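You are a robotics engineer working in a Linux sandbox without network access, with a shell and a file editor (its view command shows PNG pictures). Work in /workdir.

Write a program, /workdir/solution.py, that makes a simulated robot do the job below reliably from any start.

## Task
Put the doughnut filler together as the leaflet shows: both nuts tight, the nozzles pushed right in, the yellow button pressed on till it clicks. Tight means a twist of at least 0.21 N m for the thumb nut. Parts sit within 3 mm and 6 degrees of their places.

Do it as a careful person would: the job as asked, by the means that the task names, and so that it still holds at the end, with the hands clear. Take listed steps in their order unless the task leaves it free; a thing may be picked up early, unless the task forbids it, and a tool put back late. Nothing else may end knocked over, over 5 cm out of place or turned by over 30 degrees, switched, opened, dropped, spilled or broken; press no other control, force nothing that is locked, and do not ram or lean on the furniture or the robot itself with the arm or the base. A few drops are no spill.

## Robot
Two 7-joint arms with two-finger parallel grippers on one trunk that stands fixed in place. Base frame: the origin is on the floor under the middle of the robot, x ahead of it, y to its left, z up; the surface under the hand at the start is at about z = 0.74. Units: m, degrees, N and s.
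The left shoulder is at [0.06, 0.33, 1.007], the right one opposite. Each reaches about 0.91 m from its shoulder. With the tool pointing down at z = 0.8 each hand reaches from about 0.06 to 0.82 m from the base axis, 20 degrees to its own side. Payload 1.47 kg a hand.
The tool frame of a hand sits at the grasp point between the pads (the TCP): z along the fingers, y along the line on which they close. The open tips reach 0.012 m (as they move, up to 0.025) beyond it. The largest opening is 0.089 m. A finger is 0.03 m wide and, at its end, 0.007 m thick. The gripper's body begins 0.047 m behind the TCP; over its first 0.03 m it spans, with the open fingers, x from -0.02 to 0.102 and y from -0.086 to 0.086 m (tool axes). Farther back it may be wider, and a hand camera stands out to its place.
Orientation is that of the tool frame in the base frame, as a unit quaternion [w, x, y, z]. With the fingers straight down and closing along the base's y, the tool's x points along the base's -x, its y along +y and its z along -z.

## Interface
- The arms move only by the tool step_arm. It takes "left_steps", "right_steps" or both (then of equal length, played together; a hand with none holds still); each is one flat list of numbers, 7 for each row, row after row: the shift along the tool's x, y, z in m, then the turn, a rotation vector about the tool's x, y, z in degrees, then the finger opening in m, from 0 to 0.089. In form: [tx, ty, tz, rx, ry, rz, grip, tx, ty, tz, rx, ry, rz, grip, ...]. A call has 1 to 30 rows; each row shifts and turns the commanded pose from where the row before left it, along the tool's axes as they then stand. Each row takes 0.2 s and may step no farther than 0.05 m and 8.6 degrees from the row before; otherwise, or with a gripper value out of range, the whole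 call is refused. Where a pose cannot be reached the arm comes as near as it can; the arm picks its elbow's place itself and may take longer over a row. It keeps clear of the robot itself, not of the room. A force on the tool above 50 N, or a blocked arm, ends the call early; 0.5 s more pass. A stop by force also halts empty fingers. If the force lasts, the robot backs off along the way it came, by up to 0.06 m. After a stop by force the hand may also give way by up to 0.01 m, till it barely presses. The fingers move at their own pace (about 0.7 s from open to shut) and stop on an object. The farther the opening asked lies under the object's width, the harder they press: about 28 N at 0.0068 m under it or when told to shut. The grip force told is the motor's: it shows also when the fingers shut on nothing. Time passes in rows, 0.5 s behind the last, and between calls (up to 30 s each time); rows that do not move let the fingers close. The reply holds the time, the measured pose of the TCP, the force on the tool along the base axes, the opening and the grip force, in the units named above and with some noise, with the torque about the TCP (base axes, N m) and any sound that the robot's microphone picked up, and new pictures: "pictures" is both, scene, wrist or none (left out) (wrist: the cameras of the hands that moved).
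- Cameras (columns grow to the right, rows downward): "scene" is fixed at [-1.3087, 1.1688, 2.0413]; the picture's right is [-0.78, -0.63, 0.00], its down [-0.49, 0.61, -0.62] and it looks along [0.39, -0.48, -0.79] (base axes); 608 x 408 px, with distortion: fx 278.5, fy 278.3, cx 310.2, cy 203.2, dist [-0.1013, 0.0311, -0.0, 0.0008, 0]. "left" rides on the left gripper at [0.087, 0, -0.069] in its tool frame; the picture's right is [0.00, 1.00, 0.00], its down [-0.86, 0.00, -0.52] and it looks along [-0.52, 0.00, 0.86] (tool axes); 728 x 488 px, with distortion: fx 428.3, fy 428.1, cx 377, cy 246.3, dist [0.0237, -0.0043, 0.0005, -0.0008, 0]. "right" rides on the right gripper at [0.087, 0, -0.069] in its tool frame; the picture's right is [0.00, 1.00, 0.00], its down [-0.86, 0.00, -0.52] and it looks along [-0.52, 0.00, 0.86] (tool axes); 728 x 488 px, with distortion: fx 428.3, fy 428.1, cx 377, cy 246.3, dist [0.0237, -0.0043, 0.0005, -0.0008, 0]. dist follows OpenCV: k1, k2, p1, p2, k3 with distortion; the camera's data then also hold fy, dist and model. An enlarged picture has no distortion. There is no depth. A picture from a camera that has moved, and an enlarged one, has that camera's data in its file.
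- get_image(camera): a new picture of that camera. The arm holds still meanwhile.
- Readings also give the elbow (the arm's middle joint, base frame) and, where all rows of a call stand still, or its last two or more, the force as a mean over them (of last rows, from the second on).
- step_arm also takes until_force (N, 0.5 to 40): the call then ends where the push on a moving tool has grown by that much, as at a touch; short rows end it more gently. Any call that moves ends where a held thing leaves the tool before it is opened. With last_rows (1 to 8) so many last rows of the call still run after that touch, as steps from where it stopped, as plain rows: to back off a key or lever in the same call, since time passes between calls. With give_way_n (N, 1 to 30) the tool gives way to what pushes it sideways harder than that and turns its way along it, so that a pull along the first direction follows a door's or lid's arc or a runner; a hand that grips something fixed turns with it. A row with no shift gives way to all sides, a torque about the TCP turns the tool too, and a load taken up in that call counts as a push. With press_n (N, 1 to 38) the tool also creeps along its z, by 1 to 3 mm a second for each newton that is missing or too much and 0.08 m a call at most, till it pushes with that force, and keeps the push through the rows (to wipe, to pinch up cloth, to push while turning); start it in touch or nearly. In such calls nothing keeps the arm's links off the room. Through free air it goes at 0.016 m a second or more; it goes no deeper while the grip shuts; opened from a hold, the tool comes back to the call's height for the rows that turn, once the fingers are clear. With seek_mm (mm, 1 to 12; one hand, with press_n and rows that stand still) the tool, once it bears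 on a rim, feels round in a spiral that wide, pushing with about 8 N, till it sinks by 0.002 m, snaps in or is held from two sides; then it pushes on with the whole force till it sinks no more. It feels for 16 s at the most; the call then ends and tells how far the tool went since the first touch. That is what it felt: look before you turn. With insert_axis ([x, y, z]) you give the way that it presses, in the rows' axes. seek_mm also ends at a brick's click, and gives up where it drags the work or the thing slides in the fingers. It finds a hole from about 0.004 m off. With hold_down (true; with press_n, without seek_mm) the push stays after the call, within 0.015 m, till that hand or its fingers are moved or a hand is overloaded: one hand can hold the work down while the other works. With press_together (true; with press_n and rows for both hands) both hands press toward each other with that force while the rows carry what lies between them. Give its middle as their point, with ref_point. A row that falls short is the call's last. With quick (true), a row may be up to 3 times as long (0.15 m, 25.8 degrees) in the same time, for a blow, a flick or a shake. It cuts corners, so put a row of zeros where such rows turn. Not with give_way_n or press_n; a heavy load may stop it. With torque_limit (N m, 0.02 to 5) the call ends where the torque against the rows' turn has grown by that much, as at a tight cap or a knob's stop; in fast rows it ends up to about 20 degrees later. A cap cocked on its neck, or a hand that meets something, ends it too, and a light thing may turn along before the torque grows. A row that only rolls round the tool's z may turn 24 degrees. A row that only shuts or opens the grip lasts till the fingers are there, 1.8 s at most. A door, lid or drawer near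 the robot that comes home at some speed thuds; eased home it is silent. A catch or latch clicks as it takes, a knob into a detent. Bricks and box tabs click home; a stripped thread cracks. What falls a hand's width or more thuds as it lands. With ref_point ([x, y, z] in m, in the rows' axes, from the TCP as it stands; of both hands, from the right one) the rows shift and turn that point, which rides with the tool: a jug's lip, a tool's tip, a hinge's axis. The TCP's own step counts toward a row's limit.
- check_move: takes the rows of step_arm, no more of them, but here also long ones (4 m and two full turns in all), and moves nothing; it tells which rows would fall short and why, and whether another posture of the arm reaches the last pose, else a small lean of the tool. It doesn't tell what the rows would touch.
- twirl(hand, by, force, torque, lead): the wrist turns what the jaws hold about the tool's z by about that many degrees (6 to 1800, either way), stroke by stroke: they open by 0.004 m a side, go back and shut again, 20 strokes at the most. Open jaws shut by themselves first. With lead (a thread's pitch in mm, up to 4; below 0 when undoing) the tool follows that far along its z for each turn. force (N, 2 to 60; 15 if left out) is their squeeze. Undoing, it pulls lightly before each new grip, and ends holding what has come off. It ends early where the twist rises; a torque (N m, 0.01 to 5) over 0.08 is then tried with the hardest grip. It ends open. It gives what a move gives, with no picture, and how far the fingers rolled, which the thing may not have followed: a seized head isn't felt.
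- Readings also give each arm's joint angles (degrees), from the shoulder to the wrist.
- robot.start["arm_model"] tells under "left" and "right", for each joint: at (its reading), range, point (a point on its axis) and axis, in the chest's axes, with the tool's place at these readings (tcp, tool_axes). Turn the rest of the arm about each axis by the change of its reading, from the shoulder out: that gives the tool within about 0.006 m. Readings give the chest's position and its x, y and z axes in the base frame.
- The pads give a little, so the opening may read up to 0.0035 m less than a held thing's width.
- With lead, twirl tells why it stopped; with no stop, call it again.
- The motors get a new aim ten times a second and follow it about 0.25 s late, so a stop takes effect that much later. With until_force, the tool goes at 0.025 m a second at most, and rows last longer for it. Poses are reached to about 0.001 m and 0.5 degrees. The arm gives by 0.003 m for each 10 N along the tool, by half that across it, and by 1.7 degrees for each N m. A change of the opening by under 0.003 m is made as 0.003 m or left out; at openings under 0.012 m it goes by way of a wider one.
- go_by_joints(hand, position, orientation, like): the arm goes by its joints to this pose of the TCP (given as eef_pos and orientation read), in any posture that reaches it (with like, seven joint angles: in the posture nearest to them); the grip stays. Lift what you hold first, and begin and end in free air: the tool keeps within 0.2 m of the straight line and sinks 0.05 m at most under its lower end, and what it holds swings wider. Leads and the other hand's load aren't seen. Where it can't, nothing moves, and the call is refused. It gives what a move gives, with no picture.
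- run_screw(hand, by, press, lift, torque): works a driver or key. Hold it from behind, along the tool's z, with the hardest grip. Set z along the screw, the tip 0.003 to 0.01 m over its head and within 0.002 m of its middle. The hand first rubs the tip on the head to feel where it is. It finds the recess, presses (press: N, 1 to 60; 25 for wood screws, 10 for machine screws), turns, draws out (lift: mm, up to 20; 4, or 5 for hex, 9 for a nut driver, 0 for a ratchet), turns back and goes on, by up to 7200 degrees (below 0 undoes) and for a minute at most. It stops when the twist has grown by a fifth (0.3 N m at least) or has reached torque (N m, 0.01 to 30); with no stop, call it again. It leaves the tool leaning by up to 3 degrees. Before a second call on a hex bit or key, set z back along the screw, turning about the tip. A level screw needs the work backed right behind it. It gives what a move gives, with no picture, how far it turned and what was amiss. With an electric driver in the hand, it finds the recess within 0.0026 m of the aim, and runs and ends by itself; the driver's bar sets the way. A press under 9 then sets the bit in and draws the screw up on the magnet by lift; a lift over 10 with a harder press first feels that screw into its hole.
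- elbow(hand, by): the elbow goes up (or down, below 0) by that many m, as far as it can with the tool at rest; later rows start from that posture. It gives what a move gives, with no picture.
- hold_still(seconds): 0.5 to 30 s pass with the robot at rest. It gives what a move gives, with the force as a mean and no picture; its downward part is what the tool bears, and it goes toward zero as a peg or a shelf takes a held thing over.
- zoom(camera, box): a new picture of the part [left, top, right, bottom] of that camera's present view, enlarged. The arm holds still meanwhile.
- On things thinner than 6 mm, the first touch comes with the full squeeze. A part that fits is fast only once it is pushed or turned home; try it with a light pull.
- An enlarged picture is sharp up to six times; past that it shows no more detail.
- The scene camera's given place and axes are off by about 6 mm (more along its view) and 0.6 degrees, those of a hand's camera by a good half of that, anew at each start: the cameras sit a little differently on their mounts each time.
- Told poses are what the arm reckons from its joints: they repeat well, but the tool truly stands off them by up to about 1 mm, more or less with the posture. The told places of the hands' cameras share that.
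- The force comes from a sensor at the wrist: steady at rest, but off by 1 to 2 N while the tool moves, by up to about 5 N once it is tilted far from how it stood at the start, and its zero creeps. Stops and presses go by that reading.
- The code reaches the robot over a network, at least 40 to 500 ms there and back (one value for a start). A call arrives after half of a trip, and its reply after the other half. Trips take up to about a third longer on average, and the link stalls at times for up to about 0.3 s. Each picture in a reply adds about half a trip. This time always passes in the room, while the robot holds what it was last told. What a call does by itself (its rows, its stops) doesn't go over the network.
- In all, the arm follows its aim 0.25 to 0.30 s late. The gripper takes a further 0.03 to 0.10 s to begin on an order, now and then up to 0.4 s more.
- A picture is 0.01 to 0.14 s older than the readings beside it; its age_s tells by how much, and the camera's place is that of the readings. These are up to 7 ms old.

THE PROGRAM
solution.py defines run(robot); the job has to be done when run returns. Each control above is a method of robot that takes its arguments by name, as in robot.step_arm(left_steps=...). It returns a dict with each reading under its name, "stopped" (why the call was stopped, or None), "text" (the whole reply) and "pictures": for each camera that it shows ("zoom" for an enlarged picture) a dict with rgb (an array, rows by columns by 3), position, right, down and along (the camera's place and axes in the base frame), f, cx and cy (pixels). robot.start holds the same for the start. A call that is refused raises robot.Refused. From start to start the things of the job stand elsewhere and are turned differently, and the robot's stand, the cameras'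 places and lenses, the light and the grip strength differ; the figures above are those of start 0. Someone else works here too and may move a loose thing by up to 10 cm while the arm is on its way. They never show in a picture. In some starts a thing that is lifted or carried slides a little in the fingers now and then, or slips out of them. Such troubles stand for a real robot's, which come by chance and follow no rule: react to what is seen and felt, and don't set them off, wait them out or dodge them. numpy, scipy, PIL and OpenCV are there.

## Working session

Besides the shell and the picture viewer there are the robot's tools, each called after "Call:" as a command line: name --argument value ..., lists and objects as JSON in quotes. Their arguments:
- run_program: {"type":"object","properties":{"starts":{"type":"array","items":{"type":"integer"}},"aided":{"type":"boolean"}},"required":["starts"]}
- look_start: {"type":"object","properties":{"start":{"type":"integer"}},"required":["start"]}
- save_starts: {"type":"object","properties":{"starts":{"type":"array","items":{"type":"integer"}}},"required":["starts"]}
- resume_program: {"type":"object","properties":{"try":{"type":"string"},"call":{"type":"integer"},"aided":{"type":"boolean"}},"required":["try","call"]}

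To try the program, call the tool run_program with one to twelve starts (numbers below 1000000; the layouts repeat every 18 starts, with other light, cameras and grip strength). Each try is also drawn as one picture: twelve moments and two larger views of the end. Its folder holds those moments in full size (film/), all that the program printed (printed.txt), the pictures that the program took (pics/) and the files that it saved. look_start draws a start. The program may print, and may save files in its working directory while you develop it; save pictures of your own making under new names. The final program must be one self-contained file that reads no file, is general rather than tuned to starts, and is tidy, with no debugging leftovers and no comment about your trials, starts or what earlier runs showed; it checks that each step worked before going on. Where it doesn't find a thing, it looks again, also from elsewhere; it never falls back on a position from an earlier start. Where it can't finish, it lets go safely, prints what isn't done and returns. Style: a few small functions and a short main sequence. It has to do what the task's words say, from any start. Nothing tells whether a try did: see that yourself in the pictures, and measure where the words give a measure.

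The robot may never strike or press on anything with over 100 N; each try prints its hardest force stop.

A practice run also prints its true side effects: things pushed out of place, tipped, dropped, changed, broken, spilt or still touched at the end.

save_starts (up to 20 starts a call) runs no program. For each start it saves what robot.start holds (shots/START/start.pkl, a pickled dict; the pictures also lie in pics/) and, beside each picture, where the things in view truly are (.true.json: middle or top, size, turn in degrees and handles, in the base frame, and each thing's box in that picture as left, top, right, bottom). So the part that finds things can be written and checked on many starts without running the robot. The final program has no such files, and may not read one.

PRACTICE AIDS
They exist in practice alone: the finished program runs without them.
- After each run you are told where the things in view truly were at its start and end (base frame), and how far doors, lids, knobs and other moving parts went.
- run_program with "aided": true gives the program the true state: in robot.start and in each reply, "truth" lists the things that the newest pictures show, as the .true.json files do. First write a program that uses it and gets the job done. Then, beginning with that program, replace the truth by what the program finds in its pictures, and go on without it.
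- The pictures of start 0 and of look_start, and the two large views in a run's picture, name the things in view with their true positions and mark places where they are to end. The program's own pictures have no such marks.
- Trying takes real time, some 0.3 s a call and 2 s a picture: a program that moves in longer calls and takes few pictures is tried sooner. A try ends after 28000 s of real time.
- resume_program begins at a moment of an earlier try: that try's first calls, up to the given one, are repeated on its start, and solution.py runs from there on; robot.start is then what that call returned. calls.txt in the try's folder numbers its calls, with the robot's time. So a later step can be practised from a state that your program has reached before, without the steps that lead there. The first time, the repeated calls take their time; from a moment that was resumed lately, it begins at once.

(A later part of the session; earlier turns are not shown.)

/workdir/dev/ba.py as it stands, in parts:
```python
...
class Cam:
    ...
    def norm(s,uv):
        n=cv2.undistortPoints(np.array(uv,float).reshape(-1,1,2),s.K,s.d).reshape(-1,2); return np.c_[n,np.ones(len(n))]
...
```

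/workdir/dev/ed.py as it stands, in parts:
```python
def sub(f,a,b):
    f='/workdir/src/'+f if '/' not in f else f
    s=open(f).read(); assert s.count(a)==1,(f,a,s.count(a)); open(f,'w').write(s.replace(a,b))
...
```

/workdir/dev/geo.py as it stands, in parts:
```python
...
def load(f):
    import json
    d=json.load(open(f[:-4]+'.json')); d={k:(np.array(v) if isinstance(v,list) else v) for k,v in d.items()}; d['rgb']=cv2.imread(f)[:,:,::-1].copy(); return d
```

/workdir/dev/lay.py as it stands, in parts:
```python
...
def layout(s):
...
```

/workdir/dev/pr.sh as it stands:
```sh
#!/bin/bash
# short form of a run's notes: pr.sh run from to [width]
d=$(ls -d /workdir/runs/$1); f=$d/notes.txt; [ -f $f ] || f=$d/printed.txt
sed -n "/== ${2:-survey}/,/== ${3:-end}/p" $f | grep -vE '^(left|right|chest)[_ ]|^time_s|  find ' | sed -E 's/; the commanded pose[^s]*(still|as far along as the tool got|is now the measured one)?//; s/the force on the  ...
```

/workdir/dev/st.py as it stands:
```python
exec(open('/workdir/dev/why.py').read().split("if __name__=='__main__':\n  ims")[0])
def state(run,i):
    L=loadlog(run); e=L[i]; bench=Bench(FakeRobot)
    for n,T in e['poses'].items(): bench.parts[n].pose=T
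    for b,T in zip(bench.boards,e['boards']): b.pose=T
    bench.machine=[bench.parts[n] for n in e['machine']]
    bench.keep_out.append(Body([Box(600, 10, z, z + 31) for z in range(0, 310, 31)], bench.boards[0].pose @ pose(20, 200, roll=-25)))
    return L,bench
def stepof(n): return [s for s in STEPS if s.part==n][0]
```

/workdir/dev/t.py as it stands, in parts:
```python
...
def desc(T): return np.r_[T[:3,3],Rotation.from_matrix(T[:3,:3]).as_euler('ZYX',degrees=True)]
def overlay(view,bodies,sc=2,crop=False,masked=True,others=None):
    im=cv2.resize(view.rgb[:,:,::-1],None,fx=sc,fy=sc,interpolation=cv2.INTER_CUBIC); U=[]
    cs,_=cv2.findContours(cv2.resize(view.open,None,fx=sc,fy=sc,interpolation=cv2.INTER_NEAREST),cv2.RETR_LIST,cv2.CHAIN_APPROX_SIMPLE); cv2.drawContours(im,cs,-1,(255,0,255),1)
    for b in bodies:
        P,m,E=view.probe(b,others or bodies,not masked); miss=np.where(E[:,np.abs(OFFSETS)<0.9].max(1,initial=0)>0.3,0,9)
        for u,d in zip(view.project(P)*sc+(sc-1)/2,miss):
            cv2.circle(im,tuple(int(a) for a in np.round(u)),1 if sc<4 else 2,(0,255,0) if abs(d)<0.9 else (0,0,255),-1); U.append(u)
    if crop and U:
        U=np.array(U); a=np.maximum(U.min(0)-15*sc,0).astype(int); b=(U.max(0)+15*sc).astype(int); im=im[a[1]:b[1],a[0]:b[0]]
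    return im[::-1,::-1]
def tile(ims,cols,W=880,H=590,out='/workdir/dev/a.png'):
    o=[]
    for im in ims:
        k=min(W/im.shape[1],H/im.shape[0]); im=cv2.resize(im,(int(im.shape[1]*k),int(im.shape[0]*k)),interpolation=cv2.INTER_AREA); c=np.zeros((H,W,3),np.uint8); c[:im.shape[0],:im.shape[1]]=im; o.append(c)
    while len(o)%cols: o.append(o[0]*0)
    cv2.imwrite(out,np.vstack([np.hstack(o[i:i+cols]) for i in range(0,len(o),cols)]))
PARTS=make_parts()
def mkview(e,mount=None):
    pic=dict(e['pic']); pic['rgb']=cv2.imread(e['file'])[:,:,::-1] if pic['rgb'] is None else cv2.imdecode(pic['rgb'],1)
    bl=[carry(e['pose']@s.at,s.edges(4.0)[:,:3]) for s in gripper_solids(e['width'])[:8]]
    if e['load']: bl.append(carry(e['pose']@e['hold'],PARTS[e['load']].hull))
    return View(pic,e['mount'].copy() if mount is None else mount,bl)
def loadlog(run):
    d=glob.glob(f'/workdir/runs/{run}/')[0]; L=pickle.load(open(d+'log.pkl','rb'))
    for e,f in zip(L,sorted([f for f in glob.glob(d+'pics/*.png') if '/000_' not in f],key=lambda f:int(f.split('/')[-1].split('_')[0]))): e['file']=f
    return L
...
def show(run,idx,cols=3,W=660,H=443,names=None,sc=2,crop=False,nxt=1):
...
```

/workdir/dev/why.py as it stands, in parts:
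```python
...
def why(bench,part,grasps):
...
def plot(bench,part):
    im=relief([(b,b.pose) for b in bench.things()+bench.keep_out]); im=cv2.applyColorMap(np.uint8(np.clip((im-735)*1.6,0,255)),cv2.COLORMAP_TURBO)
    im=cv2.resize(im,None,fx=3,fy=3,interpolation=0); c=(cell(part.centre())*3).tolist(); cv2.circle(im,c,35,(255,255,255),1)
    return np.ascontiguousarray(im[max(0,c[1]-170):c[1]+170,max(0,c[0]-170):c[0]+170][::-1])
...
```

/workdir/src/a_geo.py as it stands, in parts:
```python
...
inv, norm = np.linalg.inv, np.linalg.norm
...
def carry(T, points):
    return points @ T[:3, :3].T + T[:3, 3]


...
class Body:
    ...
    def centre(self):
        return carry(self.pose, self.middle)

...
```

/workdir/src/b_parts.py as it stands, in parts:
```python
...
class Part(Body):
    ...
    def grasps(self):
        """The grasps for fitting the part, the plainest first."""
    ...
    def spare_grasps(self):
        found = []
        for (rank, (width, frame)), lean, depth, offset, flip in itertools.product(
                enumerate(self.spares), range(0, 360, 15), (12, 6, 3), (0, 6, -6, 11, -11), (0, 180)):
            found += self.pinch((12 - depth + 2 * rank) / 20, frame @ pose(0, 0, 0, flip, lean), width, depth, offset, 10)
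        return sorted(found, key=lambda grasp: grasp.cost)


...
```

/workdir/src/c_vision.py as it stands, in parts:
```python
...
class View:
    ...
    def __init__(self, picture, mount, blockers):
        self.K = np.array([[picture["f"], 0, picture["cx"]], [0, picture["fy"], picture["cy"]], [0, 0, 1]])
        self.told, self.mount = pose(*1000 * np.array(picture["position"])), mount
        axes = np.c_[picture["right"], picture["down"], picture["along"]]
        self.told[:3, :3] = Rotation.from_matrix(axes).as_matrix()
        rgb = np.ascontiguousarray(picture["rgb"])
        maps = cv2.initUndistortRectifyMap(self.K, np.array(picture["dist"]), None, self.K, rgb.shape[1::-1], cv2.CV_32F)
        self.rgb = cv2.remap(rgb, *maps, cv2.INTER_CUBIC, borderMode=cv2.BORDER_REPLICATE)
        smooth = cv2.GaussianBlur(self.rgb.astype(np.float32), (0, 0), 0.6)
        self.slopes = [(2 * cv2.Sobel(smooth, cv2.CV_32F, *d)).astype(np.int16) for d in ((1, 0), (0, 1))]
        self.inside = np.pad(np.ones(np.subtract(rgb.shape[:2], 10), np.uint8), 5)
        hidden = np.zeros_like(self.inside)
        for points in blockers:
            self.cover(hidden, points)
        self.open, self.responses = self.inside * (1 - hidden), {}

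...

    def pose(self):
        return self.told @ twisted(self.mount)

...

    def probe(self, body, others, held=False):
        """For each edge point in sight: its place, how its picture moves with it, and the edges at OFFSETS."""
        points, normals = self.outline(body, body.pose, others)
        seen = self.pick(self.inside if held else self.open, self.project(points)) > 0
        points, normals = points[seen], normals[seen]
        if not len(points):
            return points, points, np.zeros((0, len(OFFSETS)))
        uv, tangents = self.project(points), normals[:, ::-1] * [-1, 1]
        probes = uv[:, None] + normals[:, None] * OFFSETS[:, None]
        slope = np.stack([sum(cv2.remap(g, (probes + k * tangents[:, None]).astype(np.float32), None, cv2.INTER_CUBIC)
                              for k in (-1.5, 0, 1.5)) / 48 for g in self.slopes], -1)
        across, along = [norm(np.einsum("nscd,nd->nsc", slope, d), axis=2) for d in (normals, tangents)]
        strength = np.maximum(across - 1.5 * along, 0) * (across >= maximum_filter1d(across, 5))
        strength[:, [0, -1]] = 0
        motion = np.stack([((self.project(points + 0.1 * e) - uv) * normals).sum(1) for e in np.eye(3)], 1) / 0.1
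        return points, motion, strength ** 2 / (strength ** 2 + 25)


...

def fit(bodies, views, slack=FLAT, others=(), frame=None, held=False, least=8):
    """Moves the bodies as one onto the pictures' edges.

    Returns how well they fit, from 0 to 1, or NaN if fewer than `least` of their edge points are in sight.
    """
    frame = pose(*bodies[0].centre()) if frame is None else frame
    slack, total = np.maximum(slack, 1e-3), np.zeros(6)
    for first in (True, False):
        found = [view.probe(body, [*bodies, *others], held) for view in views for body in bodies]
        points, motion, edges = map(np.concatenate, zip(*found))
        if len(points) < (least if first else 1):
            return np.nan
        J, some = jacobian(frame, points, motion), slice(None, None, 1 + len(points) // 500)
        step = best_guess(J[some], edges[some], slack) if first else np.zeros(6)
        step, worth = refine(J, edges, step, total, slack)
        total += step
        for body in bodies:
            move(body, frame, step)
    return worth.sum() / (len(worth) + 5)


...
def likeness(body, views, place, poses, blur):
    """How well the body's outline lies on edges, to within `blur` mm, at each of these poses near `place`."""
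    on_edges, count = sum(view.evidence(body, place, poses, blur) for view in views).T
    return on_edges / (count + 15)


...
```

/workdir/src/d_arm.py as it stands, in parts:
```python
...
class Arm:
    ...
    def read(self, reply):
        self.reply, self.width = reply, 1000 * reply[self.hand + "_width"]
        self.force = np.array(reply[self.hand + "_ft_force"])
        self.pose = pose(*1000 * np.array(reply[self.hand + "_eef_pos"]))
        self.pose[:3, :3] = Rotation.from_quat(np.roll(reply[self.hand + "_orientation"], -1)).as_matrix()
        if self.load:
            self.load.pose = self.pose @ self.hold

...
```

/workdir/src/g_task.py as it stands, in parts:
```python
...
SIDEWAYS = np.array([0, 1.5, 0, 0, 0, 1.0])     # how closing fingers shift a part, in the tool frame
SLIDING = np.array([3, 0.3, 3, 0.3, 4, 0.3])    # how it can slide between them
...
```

```bash
cd /workdir; export OMP_NUM_THREADS=1; dev/pr.sh 024_start105 hopper lid 150 | grep -v peck | head -24; cat > /tmp/s.py <<'E'
exec(open('/workdir/dev/t.py').read())
show('024_start105',[19,20,21,140,141,145],3,nxt=1)
E
python3 /tmp/s.py
```

```text
[567 1368s] == hopper 06:42:52 cpu 289
[570 1376s] pick hopper right lean 0 view 139 q 0.82 moved [-0.02 0.13 0. -0. 0. -0. ]
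[573 1381s] gripped 5.8999999999999995 27.3 force [ 0. 0. -1.] off [ 0.16 0.15 -0.35 -0.02 -0.11 -0.04]
[574 1382s] held view 140 q 0.71 side [ 0. 0.71 -0. -1.52 0. 0. ] seen [ 0.13 0.19 -0.25 -0. 0.08 0.23]
[575 1384s] lifted 5.8999999999999995 force [-0.1 -0.2 -3.3]
[577 1389s] carried [173. 182. 210. 210. 264. 314. 314.] off 1.3 [13.7 27.3 13.9 66.9 -6.4 86.6 22.9]
[578 1390s] machine view [141] q 0.32 moved [-0.04 0.2 0.64 0.02]
[578 1390s] host q 0.33 moved [ 0.1 0.25 -0. -0.09]
[578 1390s] hold view 141 q 0.03 0.06 slid 2.6 [-0.56 -0.01 2.13 -0. 0.48 -0.01]
[579 1392s] go: off by 5.5
[580 1393s] go: off by 5.5
[581 1394s] go: off by 5.6
[583 1396s] machine view [141, 142] q 0.34 moved [-0.04 -0.14 -0.19 0.04]
[583 1396s] host q 0.34 moved [ 0.18 0.12 -0. -0.06]
[583 1396s] hold view 142 q 0.04 0.06 slid 9.2 [-1.96 0.16 -0.43 -0.03 -3.01 0.01]
[584 1399s] go: off by 5.1
[585 1400s] go: off by 14.2
[586 1401s] go: off by 8.1
[588 1403s] go: off by 2.4
[589 1404s] go: off by 2.3
[591 1406s] lowered True short 22.7 off [-0.29 0.44 0. 0.11 0.09 -0.53] [-0.3 -2.1 -0.7] [-0.14, -0.04, -0.04] 
[643 1479s] go: off by 2.4
[645 1481s] carried [314.] off 0.9 [14.6 27.2 12.7 66.8 -5.9 86.5 22.5]
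[646 1482s] machine view [143] q 0.31 moved [ 0.04 -0.05 0.93 -0.04]
```

View /workdir/dev/a.png

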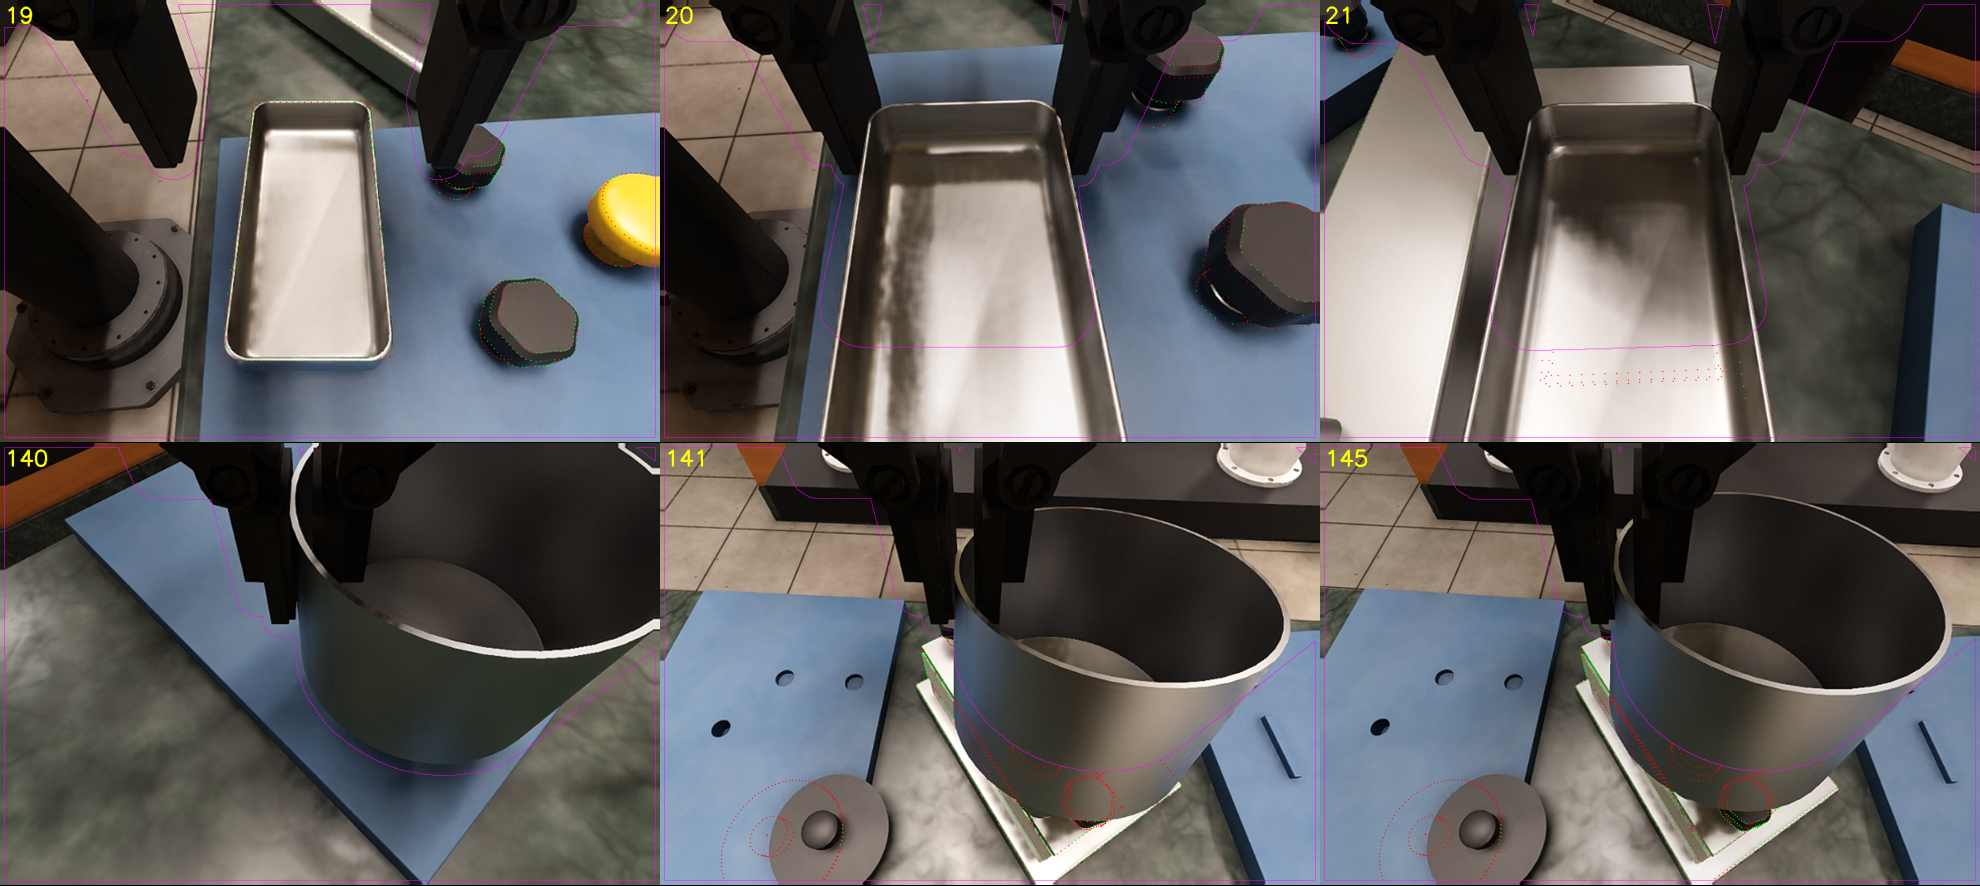

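```bash
cd /workdir; export OMP_NUM_THREADS=1; cp -r src src_bak_024; cat > /tmp/e.py <<'E'
exec(open('/workdir/dev/ed.py').read())
sub('c_vision','''    def pose(self):
        return self.told''','''    def unmasked(self):
        """The same picture with nothing hidden, for a look at what the hand holds."""
        view = copy.copy(self)
        view.open, view.responses = self.inside, {}
        return view

    def pose(self):
        return self.told''')
sub('c_vision','def probe(self, body, others, held=False):','def probe(self, body, others):')
sub('c_vision','self.inside if held else self.open','self.open')
sub('c_vision','frame=None, held=False, least=8','frame=None, least=8')
sub('c_vision','[*bodies, *others], held)','[*bodies, *others])')
E
cat dev/ed.py; python3 /tmp/e.py
cat > dev/h1.py <<'E'
exec(open('/workdir/dev/t.py').read())
def search_grip(part, view, tool):
    pads, ranked = tool @ pose(z=15), []
    shifts = np.array([pose(x, 0, z) for x in np.arange(-60, 61, 2.5) for z in np.arange(-10, 21, 2.5) if abs(x) < part.radius])
    for lean in range(-40, 41, 2):
        place = pads @ pose(pitch=lean) @ inv(pads) @ part.pose
        poses = pads @ shifts @ inv(pads) @ place
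        scores = likeness(part, [view], place, poses, 1.5)
        ranked.append((scores.max(), poses[scores.argmax()]))
    found=[]
    for s,part.pose in sorted(ranked,key=lambda i:-i[0])[:4]:
        found.append((np.nan_to_num(fit([part],[view],SLIDING,frame=tool)),s,part.pose))
    return max(found,key=lambda i:i[0])
for run in sys.argv[1:]:
    L=loadlog('024_start'+run)
    for i,e in enumerate(L):
        if not e['load']: continue
        part=PARTS[e['load']]; v=mkview(e).unmasked(); P0=part.pose=e['pose']@e['hold']
        q=fit([part],[v],SLIDING+SIDEWAYS,frame=e['pose']); P1=part.pose; l1=likeness(part,[v],P1,P1[None],1.5)[0]; t=time.time()
        q2,s,P=search_grip(part,v,e['pose']); l2=likeness(part,[v],P,P[None],1.5)[0]
        d=norm(carry(P,part.hull)-carry(P1,part.hull),axis=1).max()
        print(run,i,e['load'].replace(' ','_'),'q %.2f %.2f like %.2f %.2f d %.1f'%(q,q2,l1,l2,d),desc(inv(e['pose'])@P@inv(P1)@e['pose']),'%.1fs'%(time.time()-t),flush=True)
E
python3 dev/h1.py 100 101 102 103 104 > /tmp/h1a.txt & python3 dev/h1.py 105 106 107 108 109 > /tmp/h1b.txt; wait; cat /tmp/h1?.txt | wc -l; cat /tmp/h1?.txt | awk '$6>$5+0.07 && $11>3'
```

```text
def sub(f,a,b):
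    f='/workdir/src/'+f if '/' not in f else f
    s=open(f).read(); assert s.count(a)==1,(f,a,s.count(a)); open(f,'w').write(s.replace(a,b))
def cut(f,a,b,new):
    f='/workdir/src/'+f
    s=open(f).read(); i=s.index(a); j=s.index(b,i) if b else len(s); open(f,'w').write(s[:i]+new+s[j:])
0Traceback (most recent call last):
  File "/tmp/e.py", line 2, in <module>
    sub('c_vision','''    def pose(self):
    ~~~^^^^^^^^^^^^^^^^^^^^^^^^^^^^^^^^^^
            return self.told''','''    def unmasked(self):
            ^^^^^^^^^^^^^^^^^^^^^^^^^^^^^^^^^^^^^^^^^^^^^^
    ...<5 lines>...
        def pose(self):
        ^^^^^^^^^^^^^^^
            return self.told''')
            ^^^^^^^^^^^^^^^^^^^^
  File "<string>", line 3, in sub
FileNotFoundError: [Errno 2] No such file or directory: '/workdir/src/c_vision'
Traceback (most recent call last):
  File "/workdir/dev/h1.py", line 18, in <module>
    part=PARTS[e['load']]; v=mkview(e).unmasked(); P0=part.pose=e['pose']@e['hold']
                             ^^^^^^^^^^^^^^^^^^
AttributeError: 'View' object has no attribute 'unmasked'
Traceback (most recent call last):
  File "/workdir/dev/h1.py", line 18, in <module>
    part=PARTS[e['load']]; v=mkview(e).unmasked(); P0=part.pose=e['pose']@e['hold']
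                             ^^^^^^^^^^^^^^^^^^
AttributeError: 'View' object has no attribute 'unmasked'
```

```bash
cd /workdir; export OMP_NUM_THREADS=1; sed -i "s/'c_vision'/'c_vision.py'/" /tmp/e.py; python3 /tmp/e.py; python3 dev/h1.py 100 101 102 103 104 > /tmp/h1a.txt & python3 dev/h1.py 105 106 107 108 109 > /tmp/h1b.txt; wait; cat /tmp/h1?.txt | wc -l; cat /tmp/h1?.txt | awk '$6>$5+0.07 && $11>3'; echo; cat /tmp/h1?.txt | awk '$5<0.3' | cut -c1-60
```

```text
315
101 16 pan q 0.58 0.71 like 0.45 0.40 d 73.6 [-66.86  -0.05  21.08   0.    33.89  -0.14] 0.7s
101 89 nozzle_1 q 0.25 0.37 like 0.26 0.36 d 42.2 [-26.02   0.44  12.96  -0.28 -27.44  -0.07] 0.6s
101 123 button q 0.35 0.46 like 0.44 0.39 d 33.5 [-19.7   -0.09  25.94  -0.01  12.26   0.08] 0.7s
105 20 pan q 0.23 0.55 like 0.25 0.55 d 65.1 [-57.78   0.67  16.17  -0.04  34.39   1.78] 0.6s
105 21 pan q 0.23 0.55 like 0.25 0.47 d 53.5 [53.49 -0.36 -1.66 -0.15 -0.3   0.26] 0.6s
105 22 pan q 0.28 0.81 like 0.27 0.54 d 71.5 [-65.66   0.25  12.92  -0.04  29.23   0.56] 0.6s
105 23 pan q 0.17 0.47 like 0.22 0.46 d 52.5 [49.54 -0.51 -3.06  0.01  4.98  0.2 ] 0.7s
105 24 pan q 0.23 0.83 like 0.24 0.54 d 73.8 [-67.55   0.2   17.14  -0.03  30.29   0.49] 0.6s
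105 25 pan q 0.19 0.46 like 0.21 0.45 d 52.2 [49.59 -0.41 -3.38  0.3   4.14 -0.07] 0.7s
105 26 pan q 0.22 0.80 like 0.28 0.54 d 70.6 [-64.92   0.32  13.85  -0.08  28.22   0.73] 0.6s
105 141 hopper q 0.09 0.43 like 0.01 0.49 d 47.5 [ 2.33  0.35 22.33 -0.02 16.32 -1.1 ] 1.0s
105 142 hopper q 0.09 0.42 like 0.03 0.49 d 42.7 [ 3.26  0.5  22.02 -0.02 13.84 -0.74] 1.0s
105 143 hopper q 0.07 0.23 like -0.02 0.21 d 78.6 [ 0.04 -0.16  3.3   0.02 33.19 -0.06] 0.9s
105 144 hopper q 0.08 0.20 like 0.04 0.20 d 44.8 [ 5.86  0.03 15.54  0.   15.33 -0.02] 1.3s
105 145 hopper q 0.08 0.34 like 0.03 0.37 d 30.8 [ 5.2   1.04 21.92  0.02  6.28 -0.95] 1.1s
105 146 hopper q 0.07 0.22 like 0.04 0.19 d 61.9 [25.25  0.02 -6.27  0.01 14.83 -0.12] 1.0s
106 51 nut_2 q 0.33 0.43 like 0.38 0.43 d 16.9 [-13.81  -0.31   9.99   0.1    2.07   0.3 ] 0.6s

101 32 valve q 0.24 0.14 like 0.16 0.19 d 36.6 [ -6.86  -0.0
101 53 nut_1 q 0.27 0.20 like 0.26 0.29 d 35.4 [-19.    -0.6
101 89 nozzle_1 q 0.25 0.37 like 0.26 0.36 d 42.2 [-26.02   
101 95 nozzle_1 q 0.23 0.23 like 0.21 0.27 d 46.8 [-41.72   
102 86 nut_1 q 0.27 0.20 like 0.31 0.30 d 14.2 [ 12.35   0.3
103 47 sleeve q 0.26 0.23 like 0.21 0.25 d 32.8 [-22.49   0.
104 85 nut_1 q 0.24 0.14 like 0.18 0.24 d 18.4 [-18.01   0.2
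104 90 nut_1 q 0.24 0.27 like 0.33 0.33 d 23.7 [-27.    -0.1
104 91 nut_1 q 0.18 0.21 like 0.24 0.32 d 24.8 [  9.69  -0.4
104 100 nut_2 q 0.24 0.24 like 0.24 0.23 d 39.1 [ -6.59   0.
105 20 pan q 0.23 0.55 like 0.25 0.55 d 65.1 [-57.78   0.67 
105 21 pan q 0.23 0.55 like 0.25 0.47 d 53.5 [53.49 -0.36 -1
105 22 pan q 0.28 0.81 like 0.27 0.54 d 71.5 [-65.66   0.25 
105 23 pan q 0.17 0.47 like 0.22 0.46 d 52.5 [49.54 -0.51 -3
105 24 pan q 0.23 0.83 like 0.24 0.54 d 73.8 [-67.55   0.2  
105 25 pan q 0.19 0.46 like 0.21 0.45 d 52.2 [49.59 -0.41 -3
105 26 pan q 0.22 0.80 like 0.28 0.54 d 70.6 [-64.92   0.32 
105 58 sleeve q 0.29 0.19 like 0.24 0.32 d 34.1 [ -5.69   0.
105 141 hopper q 0.09 0.43 like 0.01 0.49 d 47.5 [ 2.33  0.3
105 142 hopper q 0.09 0.42 like 0.03 0.49 d 42.7 [ 3.26  0.5
105 143 hopper q 0.07 0.23 like -0.02 0.21 d 78.6 [ 0.04 -0.
105 144 hopper q 0.08 0.20 like 0.04 0.20 d 44.8 [ 5.86  0.0
105 145 hopper q 0.08 0.34 like 0.03 0.37 d 30.8 [ 5.2   1.0
105 146 hopper q 0.07 0.22 like 0.04 0.19 d 61.9 [25.25  0.0
106 60 nut_2 q 0.26 0.22 like 0.22 0.28 d 16.6 [ -1.98   0.3
106 65 nut_2 q 0.27 0.24 like 0.24 0.29 d 27.1 [-15.32   0.6
107 43 sleeve q 0.27 0.19 like 0.19 0.30 d 21.0 [-25.13   0.
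107 70 nut_1 q 0.27 0.27 like 0.25 0.27 d 1.1 [-0.59  0.01  
107 79 nut_1 q 0.18 0.17 like 0.15 0.25 d 28.6 [ -8.89   0.0
107 86 nut_1 q 0.18 0.20 like 0.15 0.22 d 20.6 [  8.87   0.5
107 89 nut_2 q 0.27 0.27 like 0.23 0.23 d 0.5 [-0.18  0.01  
107 94 nut_2 q 0.24 0.18 like 0.27 0.33 d 10.3 [ 11.05  -0.1
108 44 nut_1 q 0.24 0.19 like 0.28 0.29 d 8.3 [ 10.91   0.12
108 53 nut_2 q 0.29 0.24 like 0.34 0.38 d 12.8 [ 10.59   0.2
```

```bash
cd /workdir; python3 - <<'E'
import glob,re,collections
D=collections.defaultdict(list); H=collections.defaultdict(list); big=[]
for f in sorted(glob.glob('runs/0[12][0-9]_*/notes.txt')):
    part=None
    for l in open(f):
        m=re.search(r'pick (\w+)',l)
        if m: part=m[1]
        m=re.search(r'held view \d+ q ([\d.]+)',l)
        if m: D[part].append(float(m[1])); q0=float(m[1])
        m=re.search(r'hold view (\d+) q ([\d.]+) ([\d.]+) slid ([\d.]+) (.*)',l)
        if m:
            H[part].append(float(m[3]))
            if float(m[3])>float(m[2])+.15 and float(m[4])>1.5 or float(m[3])<0.55*q0: big.append((f[5:-10],part,q0,m[1],m[2],m[3],m[4],re.sub(' +',' ',m[5])))
for p in D: print(p,len(D[p]),sorted(D[p])[:7],'|',sorted(H[p])[:9])
for b in big: print(*b)
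E
```

```text
hopper 20 [0.25, 0.41, 0.5, 0.53, 0.55, 0.58, 0.58] | [0.05, 0.06, 0.06, 0.06, 0.07, 0.12, 0.46, 0.5, 0.53]
lid 8 [0.28, 0.35, 0.39, 0.39, 0.4, 0.42, 0.43] | [0.35, 0.37, 0.4, 0.42, 0.42]
pan 15 [0.22, 0.37, 0.47, 0.51, 0.52, 0.53, 0.54] | [0.19, 0.19, 0.19, 0.2, 0.22, 0.26, 0.46, 0.47, 0.49]
block 14 [0.68, 0.72, 0.73, 0.73, 0.73, 0.73, 0.73] | [0.62, 0.63, 0.63, 0.64, 0.64, 0.65, 0.65, 0.66, 0.7]
valve 11 [0.24, 0.3, 0.32, 0.34, 0.35, 0.36, 0.37] | [0.36, 0.36, 0.37, 0.38, 0.4, 0.41, 0.42, 0.43, 0.47]
sleeve 16 [0.26, 0.27, 0.29, 0.34, 0.4, 0.4, 0.4] | [0.47, 0.49, 0.52, 0.53, 0.53, 0.54, 0.54, 0.56, 0.56]
gasket 10 [0.71, 0.71, 0.71, 0.72, 0.73, 0.73, 0.74] | [0.65, 0.66, 0.67, 0.67, 0.69, 0.71, 0.71, 0.74]
plate 13 [0.67, 0.67, 0.68, 0.7, 0.7, 0.71, 0.71] | [0.52, 0.6, 0.61, 0.62, 0.62, 0.64, 0.66]
nut 29 [0.17, 0.18, 0.22, 0.23, 0.23, 0.23, 0.26] | [0.14, 0.18, 0.31, 0.32, 0.33, 0.36, 0.38, 0.4, 0.41]
nozzle 17 [0.2, 0.24, 0.35, 0.36, 0.36, 0.36, 0.37] | [0.3, 0.31, 0.35, 0.36, 0.36, 0.38, 0.38, 0.39, 0.43]
plunger 9 [0.34, 0.4, 0.41, 0.41, 0.44, 0.45, 0.46] | [0.44, 0.46, 0.48, 0.5, 0.57, 0.58, 0.59, 0.59, 0.64]
button 10 [0.33, 0.34, 0.34, 0.35, 0.35, 0.37, 0.37] | [0.31, 0.36, 0.38, 0.4, 0.46]
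023_start44 lid 0.28 11 0.08 0.35 3.4 [ 0.53 0.65 2.85 0.01 0.47 -0.13]
024_start101 nut 0.34 64 0.24 0.44 1.8 [-0.21 -0.19 -0.99 0.02 1.89 0.02]
024_start102 pan 0.37 41 0.27 0.49 7.7 [ 0.67 -0.59 -2.58 0.83 -3.2 -0.02]
024_start102 plunger 0.45 165 0.49 0.66 2.4 [-0.3 0.08 0.42 -0. -1.41 -0.01]
024_start104 block 0.72 30 0.08 0.64 4.8 [-0.29 0.32 4.47 0.04 -0.21 0. ]
024_start104 hopper 0.25 178 0.24 0.46 3.3 [-2.28 0.27 1.95 0.23 0.69 0.42]
024_start105 block 0.73 41 0.06 0.64 4.1 [-0.03 0.05 3.53 0.03 -0.33 0.08]
024_start105 sleeve 0.53 69 0.26 0.57 2.2 [ 1.19 -0.49 -1.76 -0.02 -0.87 0.15]
024_start105 sleeve 0.53 70 0.28 0.57 2.5 [-1.04 0.19 2.12 0. 0.82 -0.09]
024_start105 plate 0.71 83 0.09 0.52 5.6 [-0.01 -0.02 4.63 -0.01 0.55 0.11]
024_start105 nozzle 0.36 101 0.23 0.45 1.7 [ 0. 0.11 1.43 0.08 0.27 -0.04]
024_start105 nozzle 0.36 109 0.23 0.46 1.7 [ 0.8 0.36 -0.88 -0.06 0.64 -0.12]
024_start105 nozzle 0.36 110 0.11 0.36 1.8 [-0.88 -0.56 0.85 0.08 -0.63 0.18]
024_start105 hopper 0.71 141 0.03 0.06 2.6 [-0.56 -0.01 2.13 -0. 0.48 -0.01]
024_start105 hopper 0.71 142 0.04 0.06 9.2 [-1.96 0.16 -0.43 -0.03 -3.01 0.01]
024_start105 hopper 0.71 143 0.04 0.05 4.2 [ 2.13 -0.15 -2.12 0.01 -1.64 -0.07]
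024_start105 hopper 0.71 144 0.04 0.07 4.7 [ 1.07 0.01 -0.56 0.01 -2.39 -0.09]
024_start105 hopper 0.71 145 0.05 0.06 2.5 [-1.05 0.08 1.77 -0.01 0.46 -0.05]
024_start105 hopper 0.71 146 0.04 0.12 16.0 [-0.49 0.09 3.87 -0.01 6.68 0.27]
024_start105 hopper 0.41 152 0.24 0.53 6.3 [-0.82 0.04 0.65 0.03 -2.43 0.04]
024_start106 plunger 0.41 87 0.41 0.58 2.0 [ 0.02 -0.21 -0.38 0. -1.32 0.04]
024_start107 nut 0.35 86 0.14 0.18 1.6 [ 0. -0.27 -0.68 -0.02 1.6 0.26]
024_start107 plunger 0.41 109 0.31 0.48 2.2 [ 1.03 0.08 -1.54 0.05 -1.41 -0.23]
024_start107 hopper 0.5 123 0.28 0.71 3.2 [ 0.25 -0.63 -0.09 0.22 -0.19 0.97]
024_start108 nut 0.22 45 0.04 0.38 3.1 [-0.65 0.04 2.8 -0.03 -0.76 -0.26]
```

```bash
cd /workdir; export OMP_NUM_THREADS=1; cat > /tmp/s.py <<'E'
exec(open('/workdir/dev/st.py').read())
ims=[];ov=[]
for run,i,n in (('024_start102',65,'valve'),('024_start104',140,'nozzle 2'),('024_start100',31,'block')):
    L,bench=state(run,i); part=bench.parts[n]
    print(n,part.centre(),'\n  main',why(bench,part,part.grasps[::3]),'\n  spare',why(bench,part,part.spare_grasps[::3]),flush=True); ims.append(plot(bench,part)); ov.append(overlay(mkview(L[i+1]),[part]))
tile(ov+ims,3,600,400)
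E
python3 /tmp/s.py
```

```text
valve [ 609.08 -120.2   748.45] 
  main [('table', 55)] 
  spare [('table', 3211), ('hit board', 181), ('left reach', 79), ('hit base,block,board', 64), ('hit board,nut 1', 52), ('hit block,board', 32), ('hit block,board,nut 1', 32), ('right reach', 14), ('hit board,button,nut 1', 10), ('hit board,button', 2)]Traceback (most recent call last):
  File "/tmp/s.py", line 5, in <module>
    print(n,part.centre(),'\n  main',why(bench,part,part.grasps[::3]),'\n  spare',why(bench,part,part.spare_grasps[::3]),flush=True); ims.append(plot(bench,part)); ov.append(overlay(mkview(L[i+1]),[part]))
                                                                                                                                                                              ~~~~~~~^^^^^^^^^^^^^^^^^^^^^^^
  File "<string>", line 12, in overlay
TypeError: View.probe() takes 3 positional arguments but 4 were given
```

View /workdir/dev/a.png

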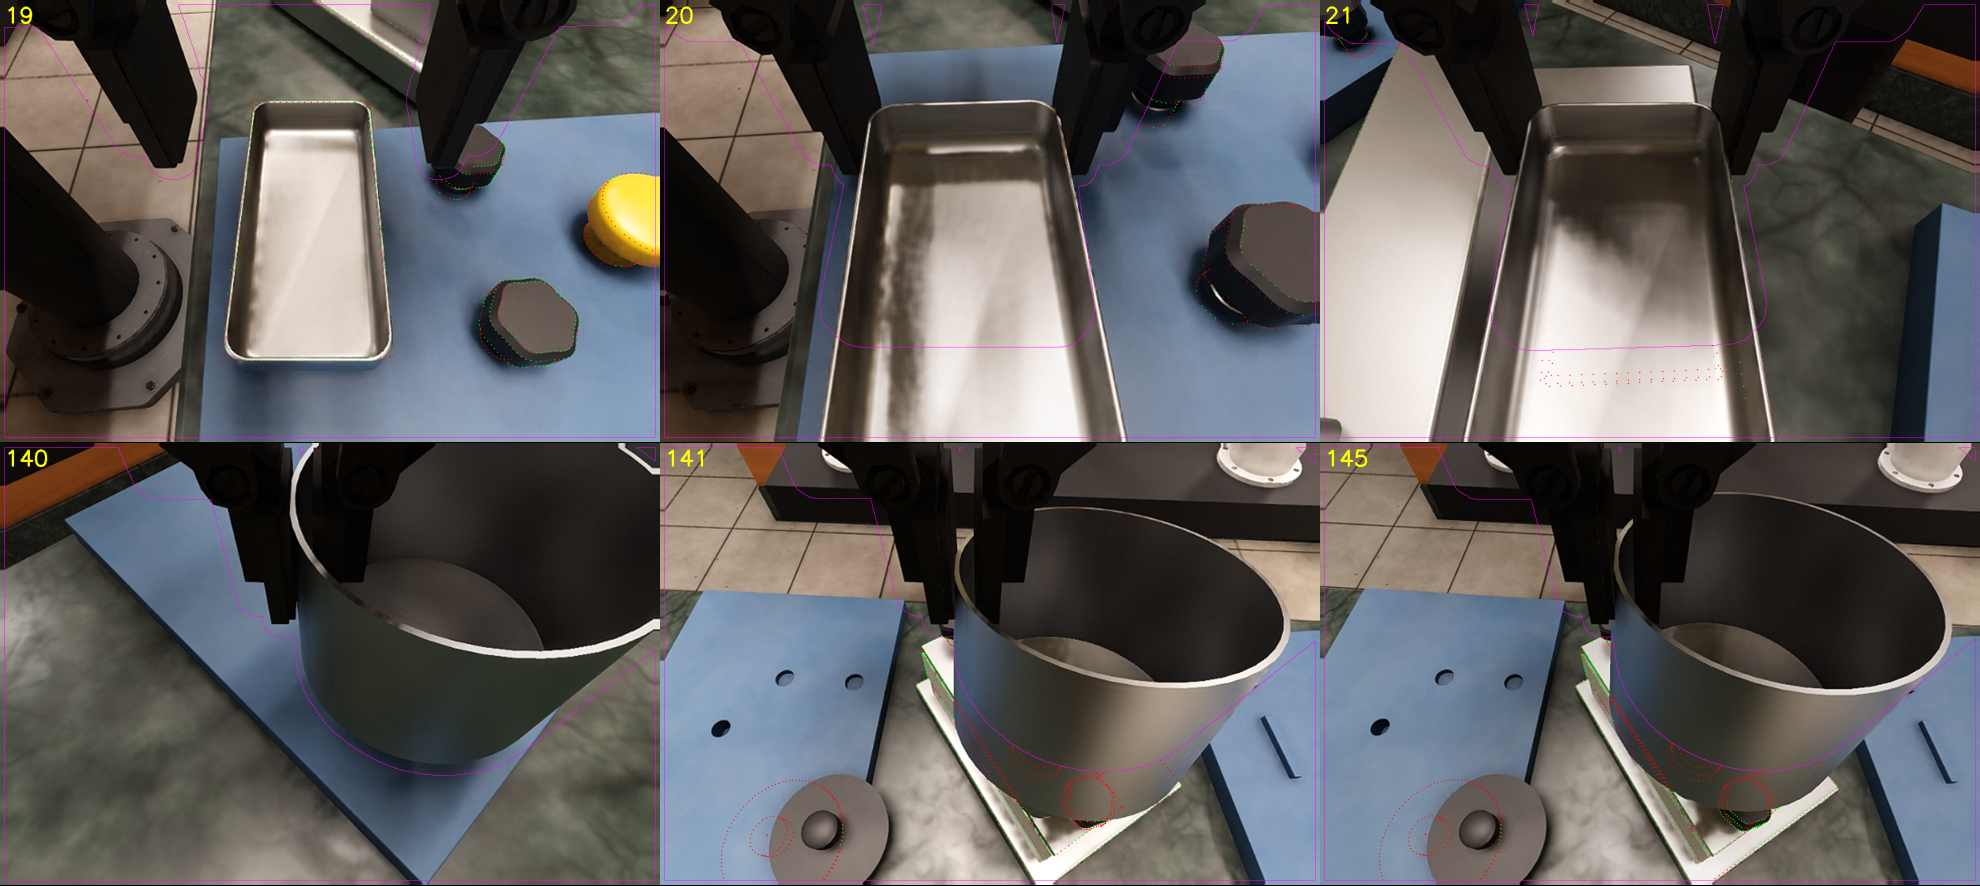

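```bash
cd /workdir; export OMP_NUM_THREADS=1; sed -i 's/P,m,E=view.probe(b,others or bodies,not masked)/P,m,E=(view if masked else view.unmasked()).probe(b,others or bodies)/' dev/t.py; python3 /tmp/s.py
```

```text
valve [ 609.08 -120.2   748.45] 
  main [('table', 55)] 
  spare [('table', 3211), ('hit board', 181), ('left reach', 79), ('hit base,block,board', 64), ('hit board,nut 1', 52), ('hit block,board', 32), ('hit block,board,nut 1', 32), ('right reach', 14), ('hit board,button,nut 1', 10), ('hit board,button', 2)]
nozzle 2 [710.2   74.01 748.5 ] 
  main [('table', 1061), ('right reach', 33), ('left reach', 17), ('hit base,block,gasket,nut 2,plate,sleeve', 9), ('hit keep2,plate', 9), ('hit base,block,gasket,pan,plate,sleeve', 6), ('hit base,block,gasket,nut 2,plate', 4), ('hit base,block,gasket,keep2,nut 2,plate', 4), ('hit block,gasket,plate,sleeve', 2), ('hit block,gasket,plate', 2), ('hit block,gasket,nut 2,plate', 2), ('hit keep2', 1)] 
  spare [('table', 3916), ('right reach', 316), ('left reach', 176), ('hit keep2', 61), ('hit base,block,gasket,nut 2,plate,sleeve', 32), ('hit base,block,gasket,keep2,nut 2,plate,sleeve', 30), ('hit block,gasket,keep2,plate', 21), ('hit base,block,keep2,nut 2', 20), ('hit base,block,gasket,nozzle 1,nut 2,pan,plate,sleeve', 16), ('hit base,block,gasket,nut 2,pan,plate,sleeve', 16), ('hit block,gasket,keep2,nut 2,plate', 16), ('hit base,block,gasket,keep2,nut 2,plate', 13)]
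block [808.6   98.42 775.23] 
  main [] 
  spare [('right reach', 116), ('left reach', 81), ('left sweep', 26), ('table', 8), ('hit nozzle 1', 5), ('hit board', 3), ('hit board,nozzle 1', 1)]
```

View /workdir/dev/a.png

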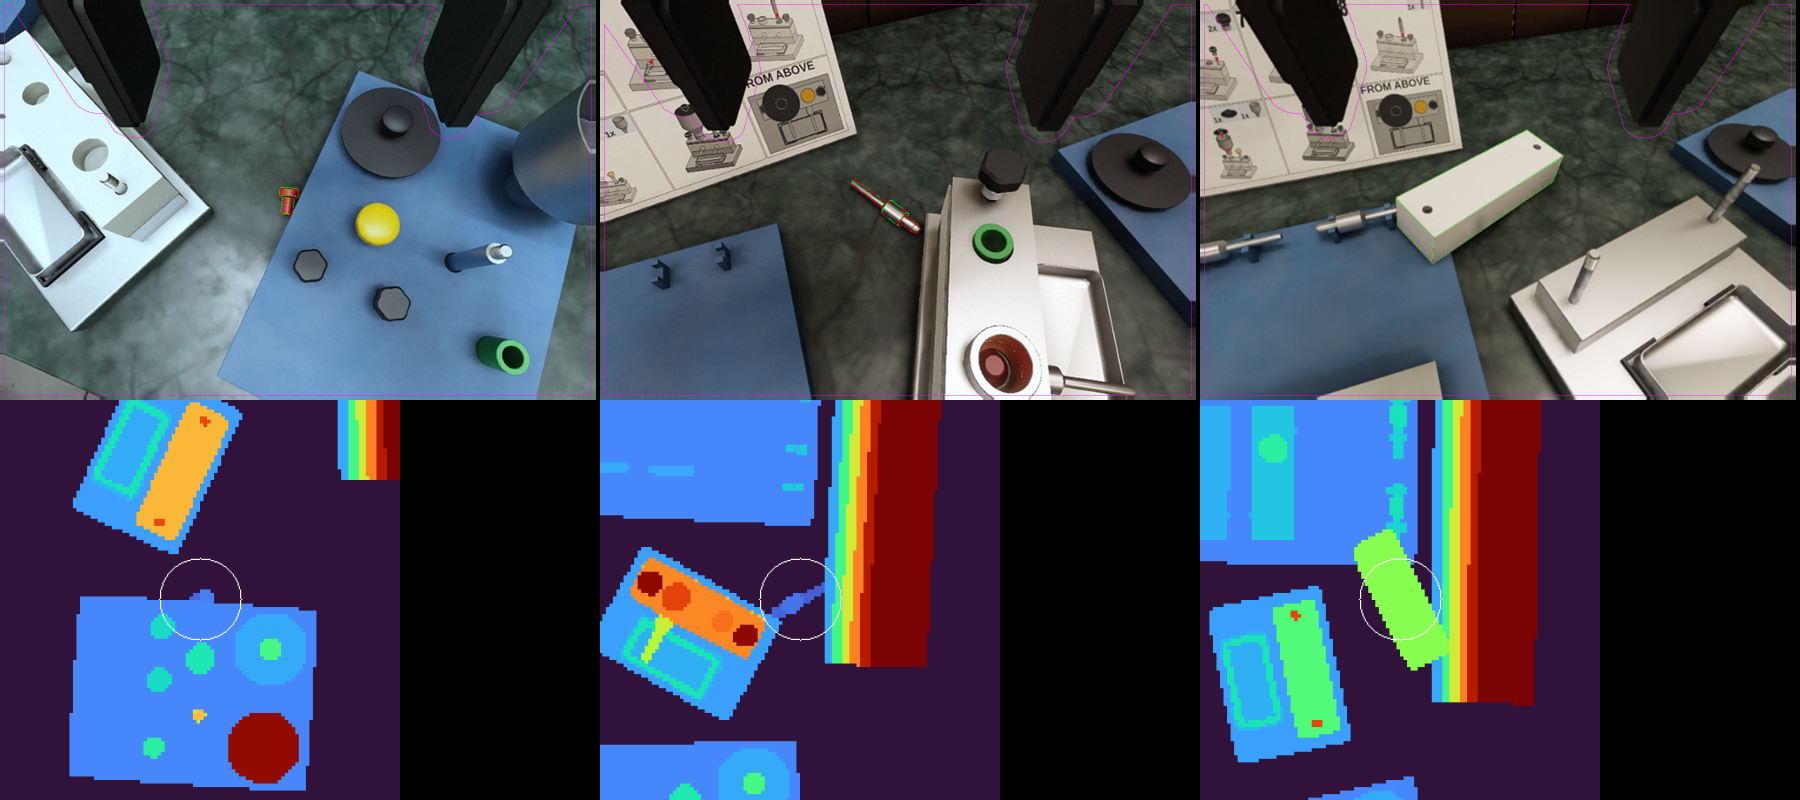

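```bash
cd /workdir; export OMP_NUM_THREADS=1; cat dev/lay.py | head -30; cat > /tmp/s.py <<'E'
exec(open('/workdir/dev/st.py').read())
for s in range(18):
    bench,_=layout(s); seen=None
    for f in glob.glob(f'/workdir/shots/{s}/pics/*.true.json'):
        d=json.load(open(f)); d=d if isinstance(d,list) else d.get('things',d)
        for t in d:
            if t['name']=='leaflet': seen=t
    if seen:
        B=bench.boards[0].pose; print(s,carry(inv(B),np.array(seen['middle'])*1000),seen.get('size'),[ (k,(v-desc(B)[3]+180)%360-180) for k,v in seen.items() if 'turn' in k])
E
python3 /tmp/s.py
```

```text
exec(open('/workdir/dev/t.py').read())
def layout(s):
    th={}
    for f in glob.glob(f'/workdir/shots/{s}/pics/*.true.json'):
        for t in json.load(open(f))['things']: th[t['name']]=t
    bench=Bench(FakeRobot)
    def P(n): t=th[n]; return pose(t['centre'][0]*1000,t['centre'][1]*1000,t['foot_top_z'][0]*1000,t['yaw'])
    bench.parts['base'].pose=P('doughnut filler base')
    bench.boards[0].pose=P('pump block')@inv(RESTS[0]['block'])
    for n,k in (('drip pan','pan'),('hopper lid','lid'),('plunger button','button')):
        if n in th: bench.boards[1].pose=P(n)@inv(RESTS[1][k]); break
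    for b,r in zip(bench.boards,RESTS):
        for n,T in r.items(): bench.parts[n].pose=b.pose@T
    bench.keep_out.append(Body([Box(600, 10, z, z + 31) for z in range(0, 310, 31)], bench.boards[0].pose @ pose(20, 200, roll=-25)))
    return bench,th
def lean(T): return round(np.degrees(np.arccos(np.clip(-T[2,2],-1,1))))
def plans(bench):
    out=[]; keep={n:p.pose for n,p in bench.parts.items()}
    for st in STEPS:
        part=bench.parts[st.part]; p=plan_step(bench,st)
        out.append(f"{st.part[:4]}{st.part[-1] if st.part[-1] in '12' else ''}:"+(f"{p.arm.hand[0]}{lean(part.pose@p.grasp.pose)}/{lean(p.target@p.grasp.pose)}({p.cost:.1f})" if p else 'NONE'))
        part.pose=seat_of(bench,st)
    for n,T in keep.items(): bench.parts[n].pose=T
    return ' '.join(out)
if __name__=='__main__':
  print({n:len(p.grasps) for n,p in PARTS.items()})
  for s in map(int,sys.argv[1:]):
    bench,th=layout(s); t=time.time()
    print(s,desc(bench.parts['base'].pose)[[0,1,3]].round(),plans(bench),round(time.time()-t),flush=True)Traceback (most recent call last):
  File "/tmp/s.py", line 9, in <module>
    B=bench.boards[0].pose; print(s,carry(inv(B),np.array(seen['middle'])*1000),seen.get('size'),[ (k,(v-desc(B)[3]+180)%360-180) for k,v in seen.items() if 'turn' in k])
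                                                          ~~~~^^^^^^^^^^
KeyError: 'middle'
```

```bash
cd /workdir; export OMP_NUM_THREADS=1; cat > /tmp/s.py <<'E'
exec(open('/workdir/dev/st.py').read())
for s in range(18):
    bench,th=layout(s)
    if 'leaflet' in th:
        t=th['leaflet']; B=bench.boards[0].pose; y=(t['yaw']-desc(B)[3]+180)%360-180
        print(s,carry(inv(B),np.array(t['centre'])*1000),'%.1f'%y,{k:v for k,v in t.items() if k in('size','foot_top_z')})
E
python3 /tmp/s.py
```

```text
2 [ 62.62 323.95 133.  ] 5.0 {'size': [0.42, 0.193, 0.265], 'foot_top_z': [0.74, 1.005]}
```

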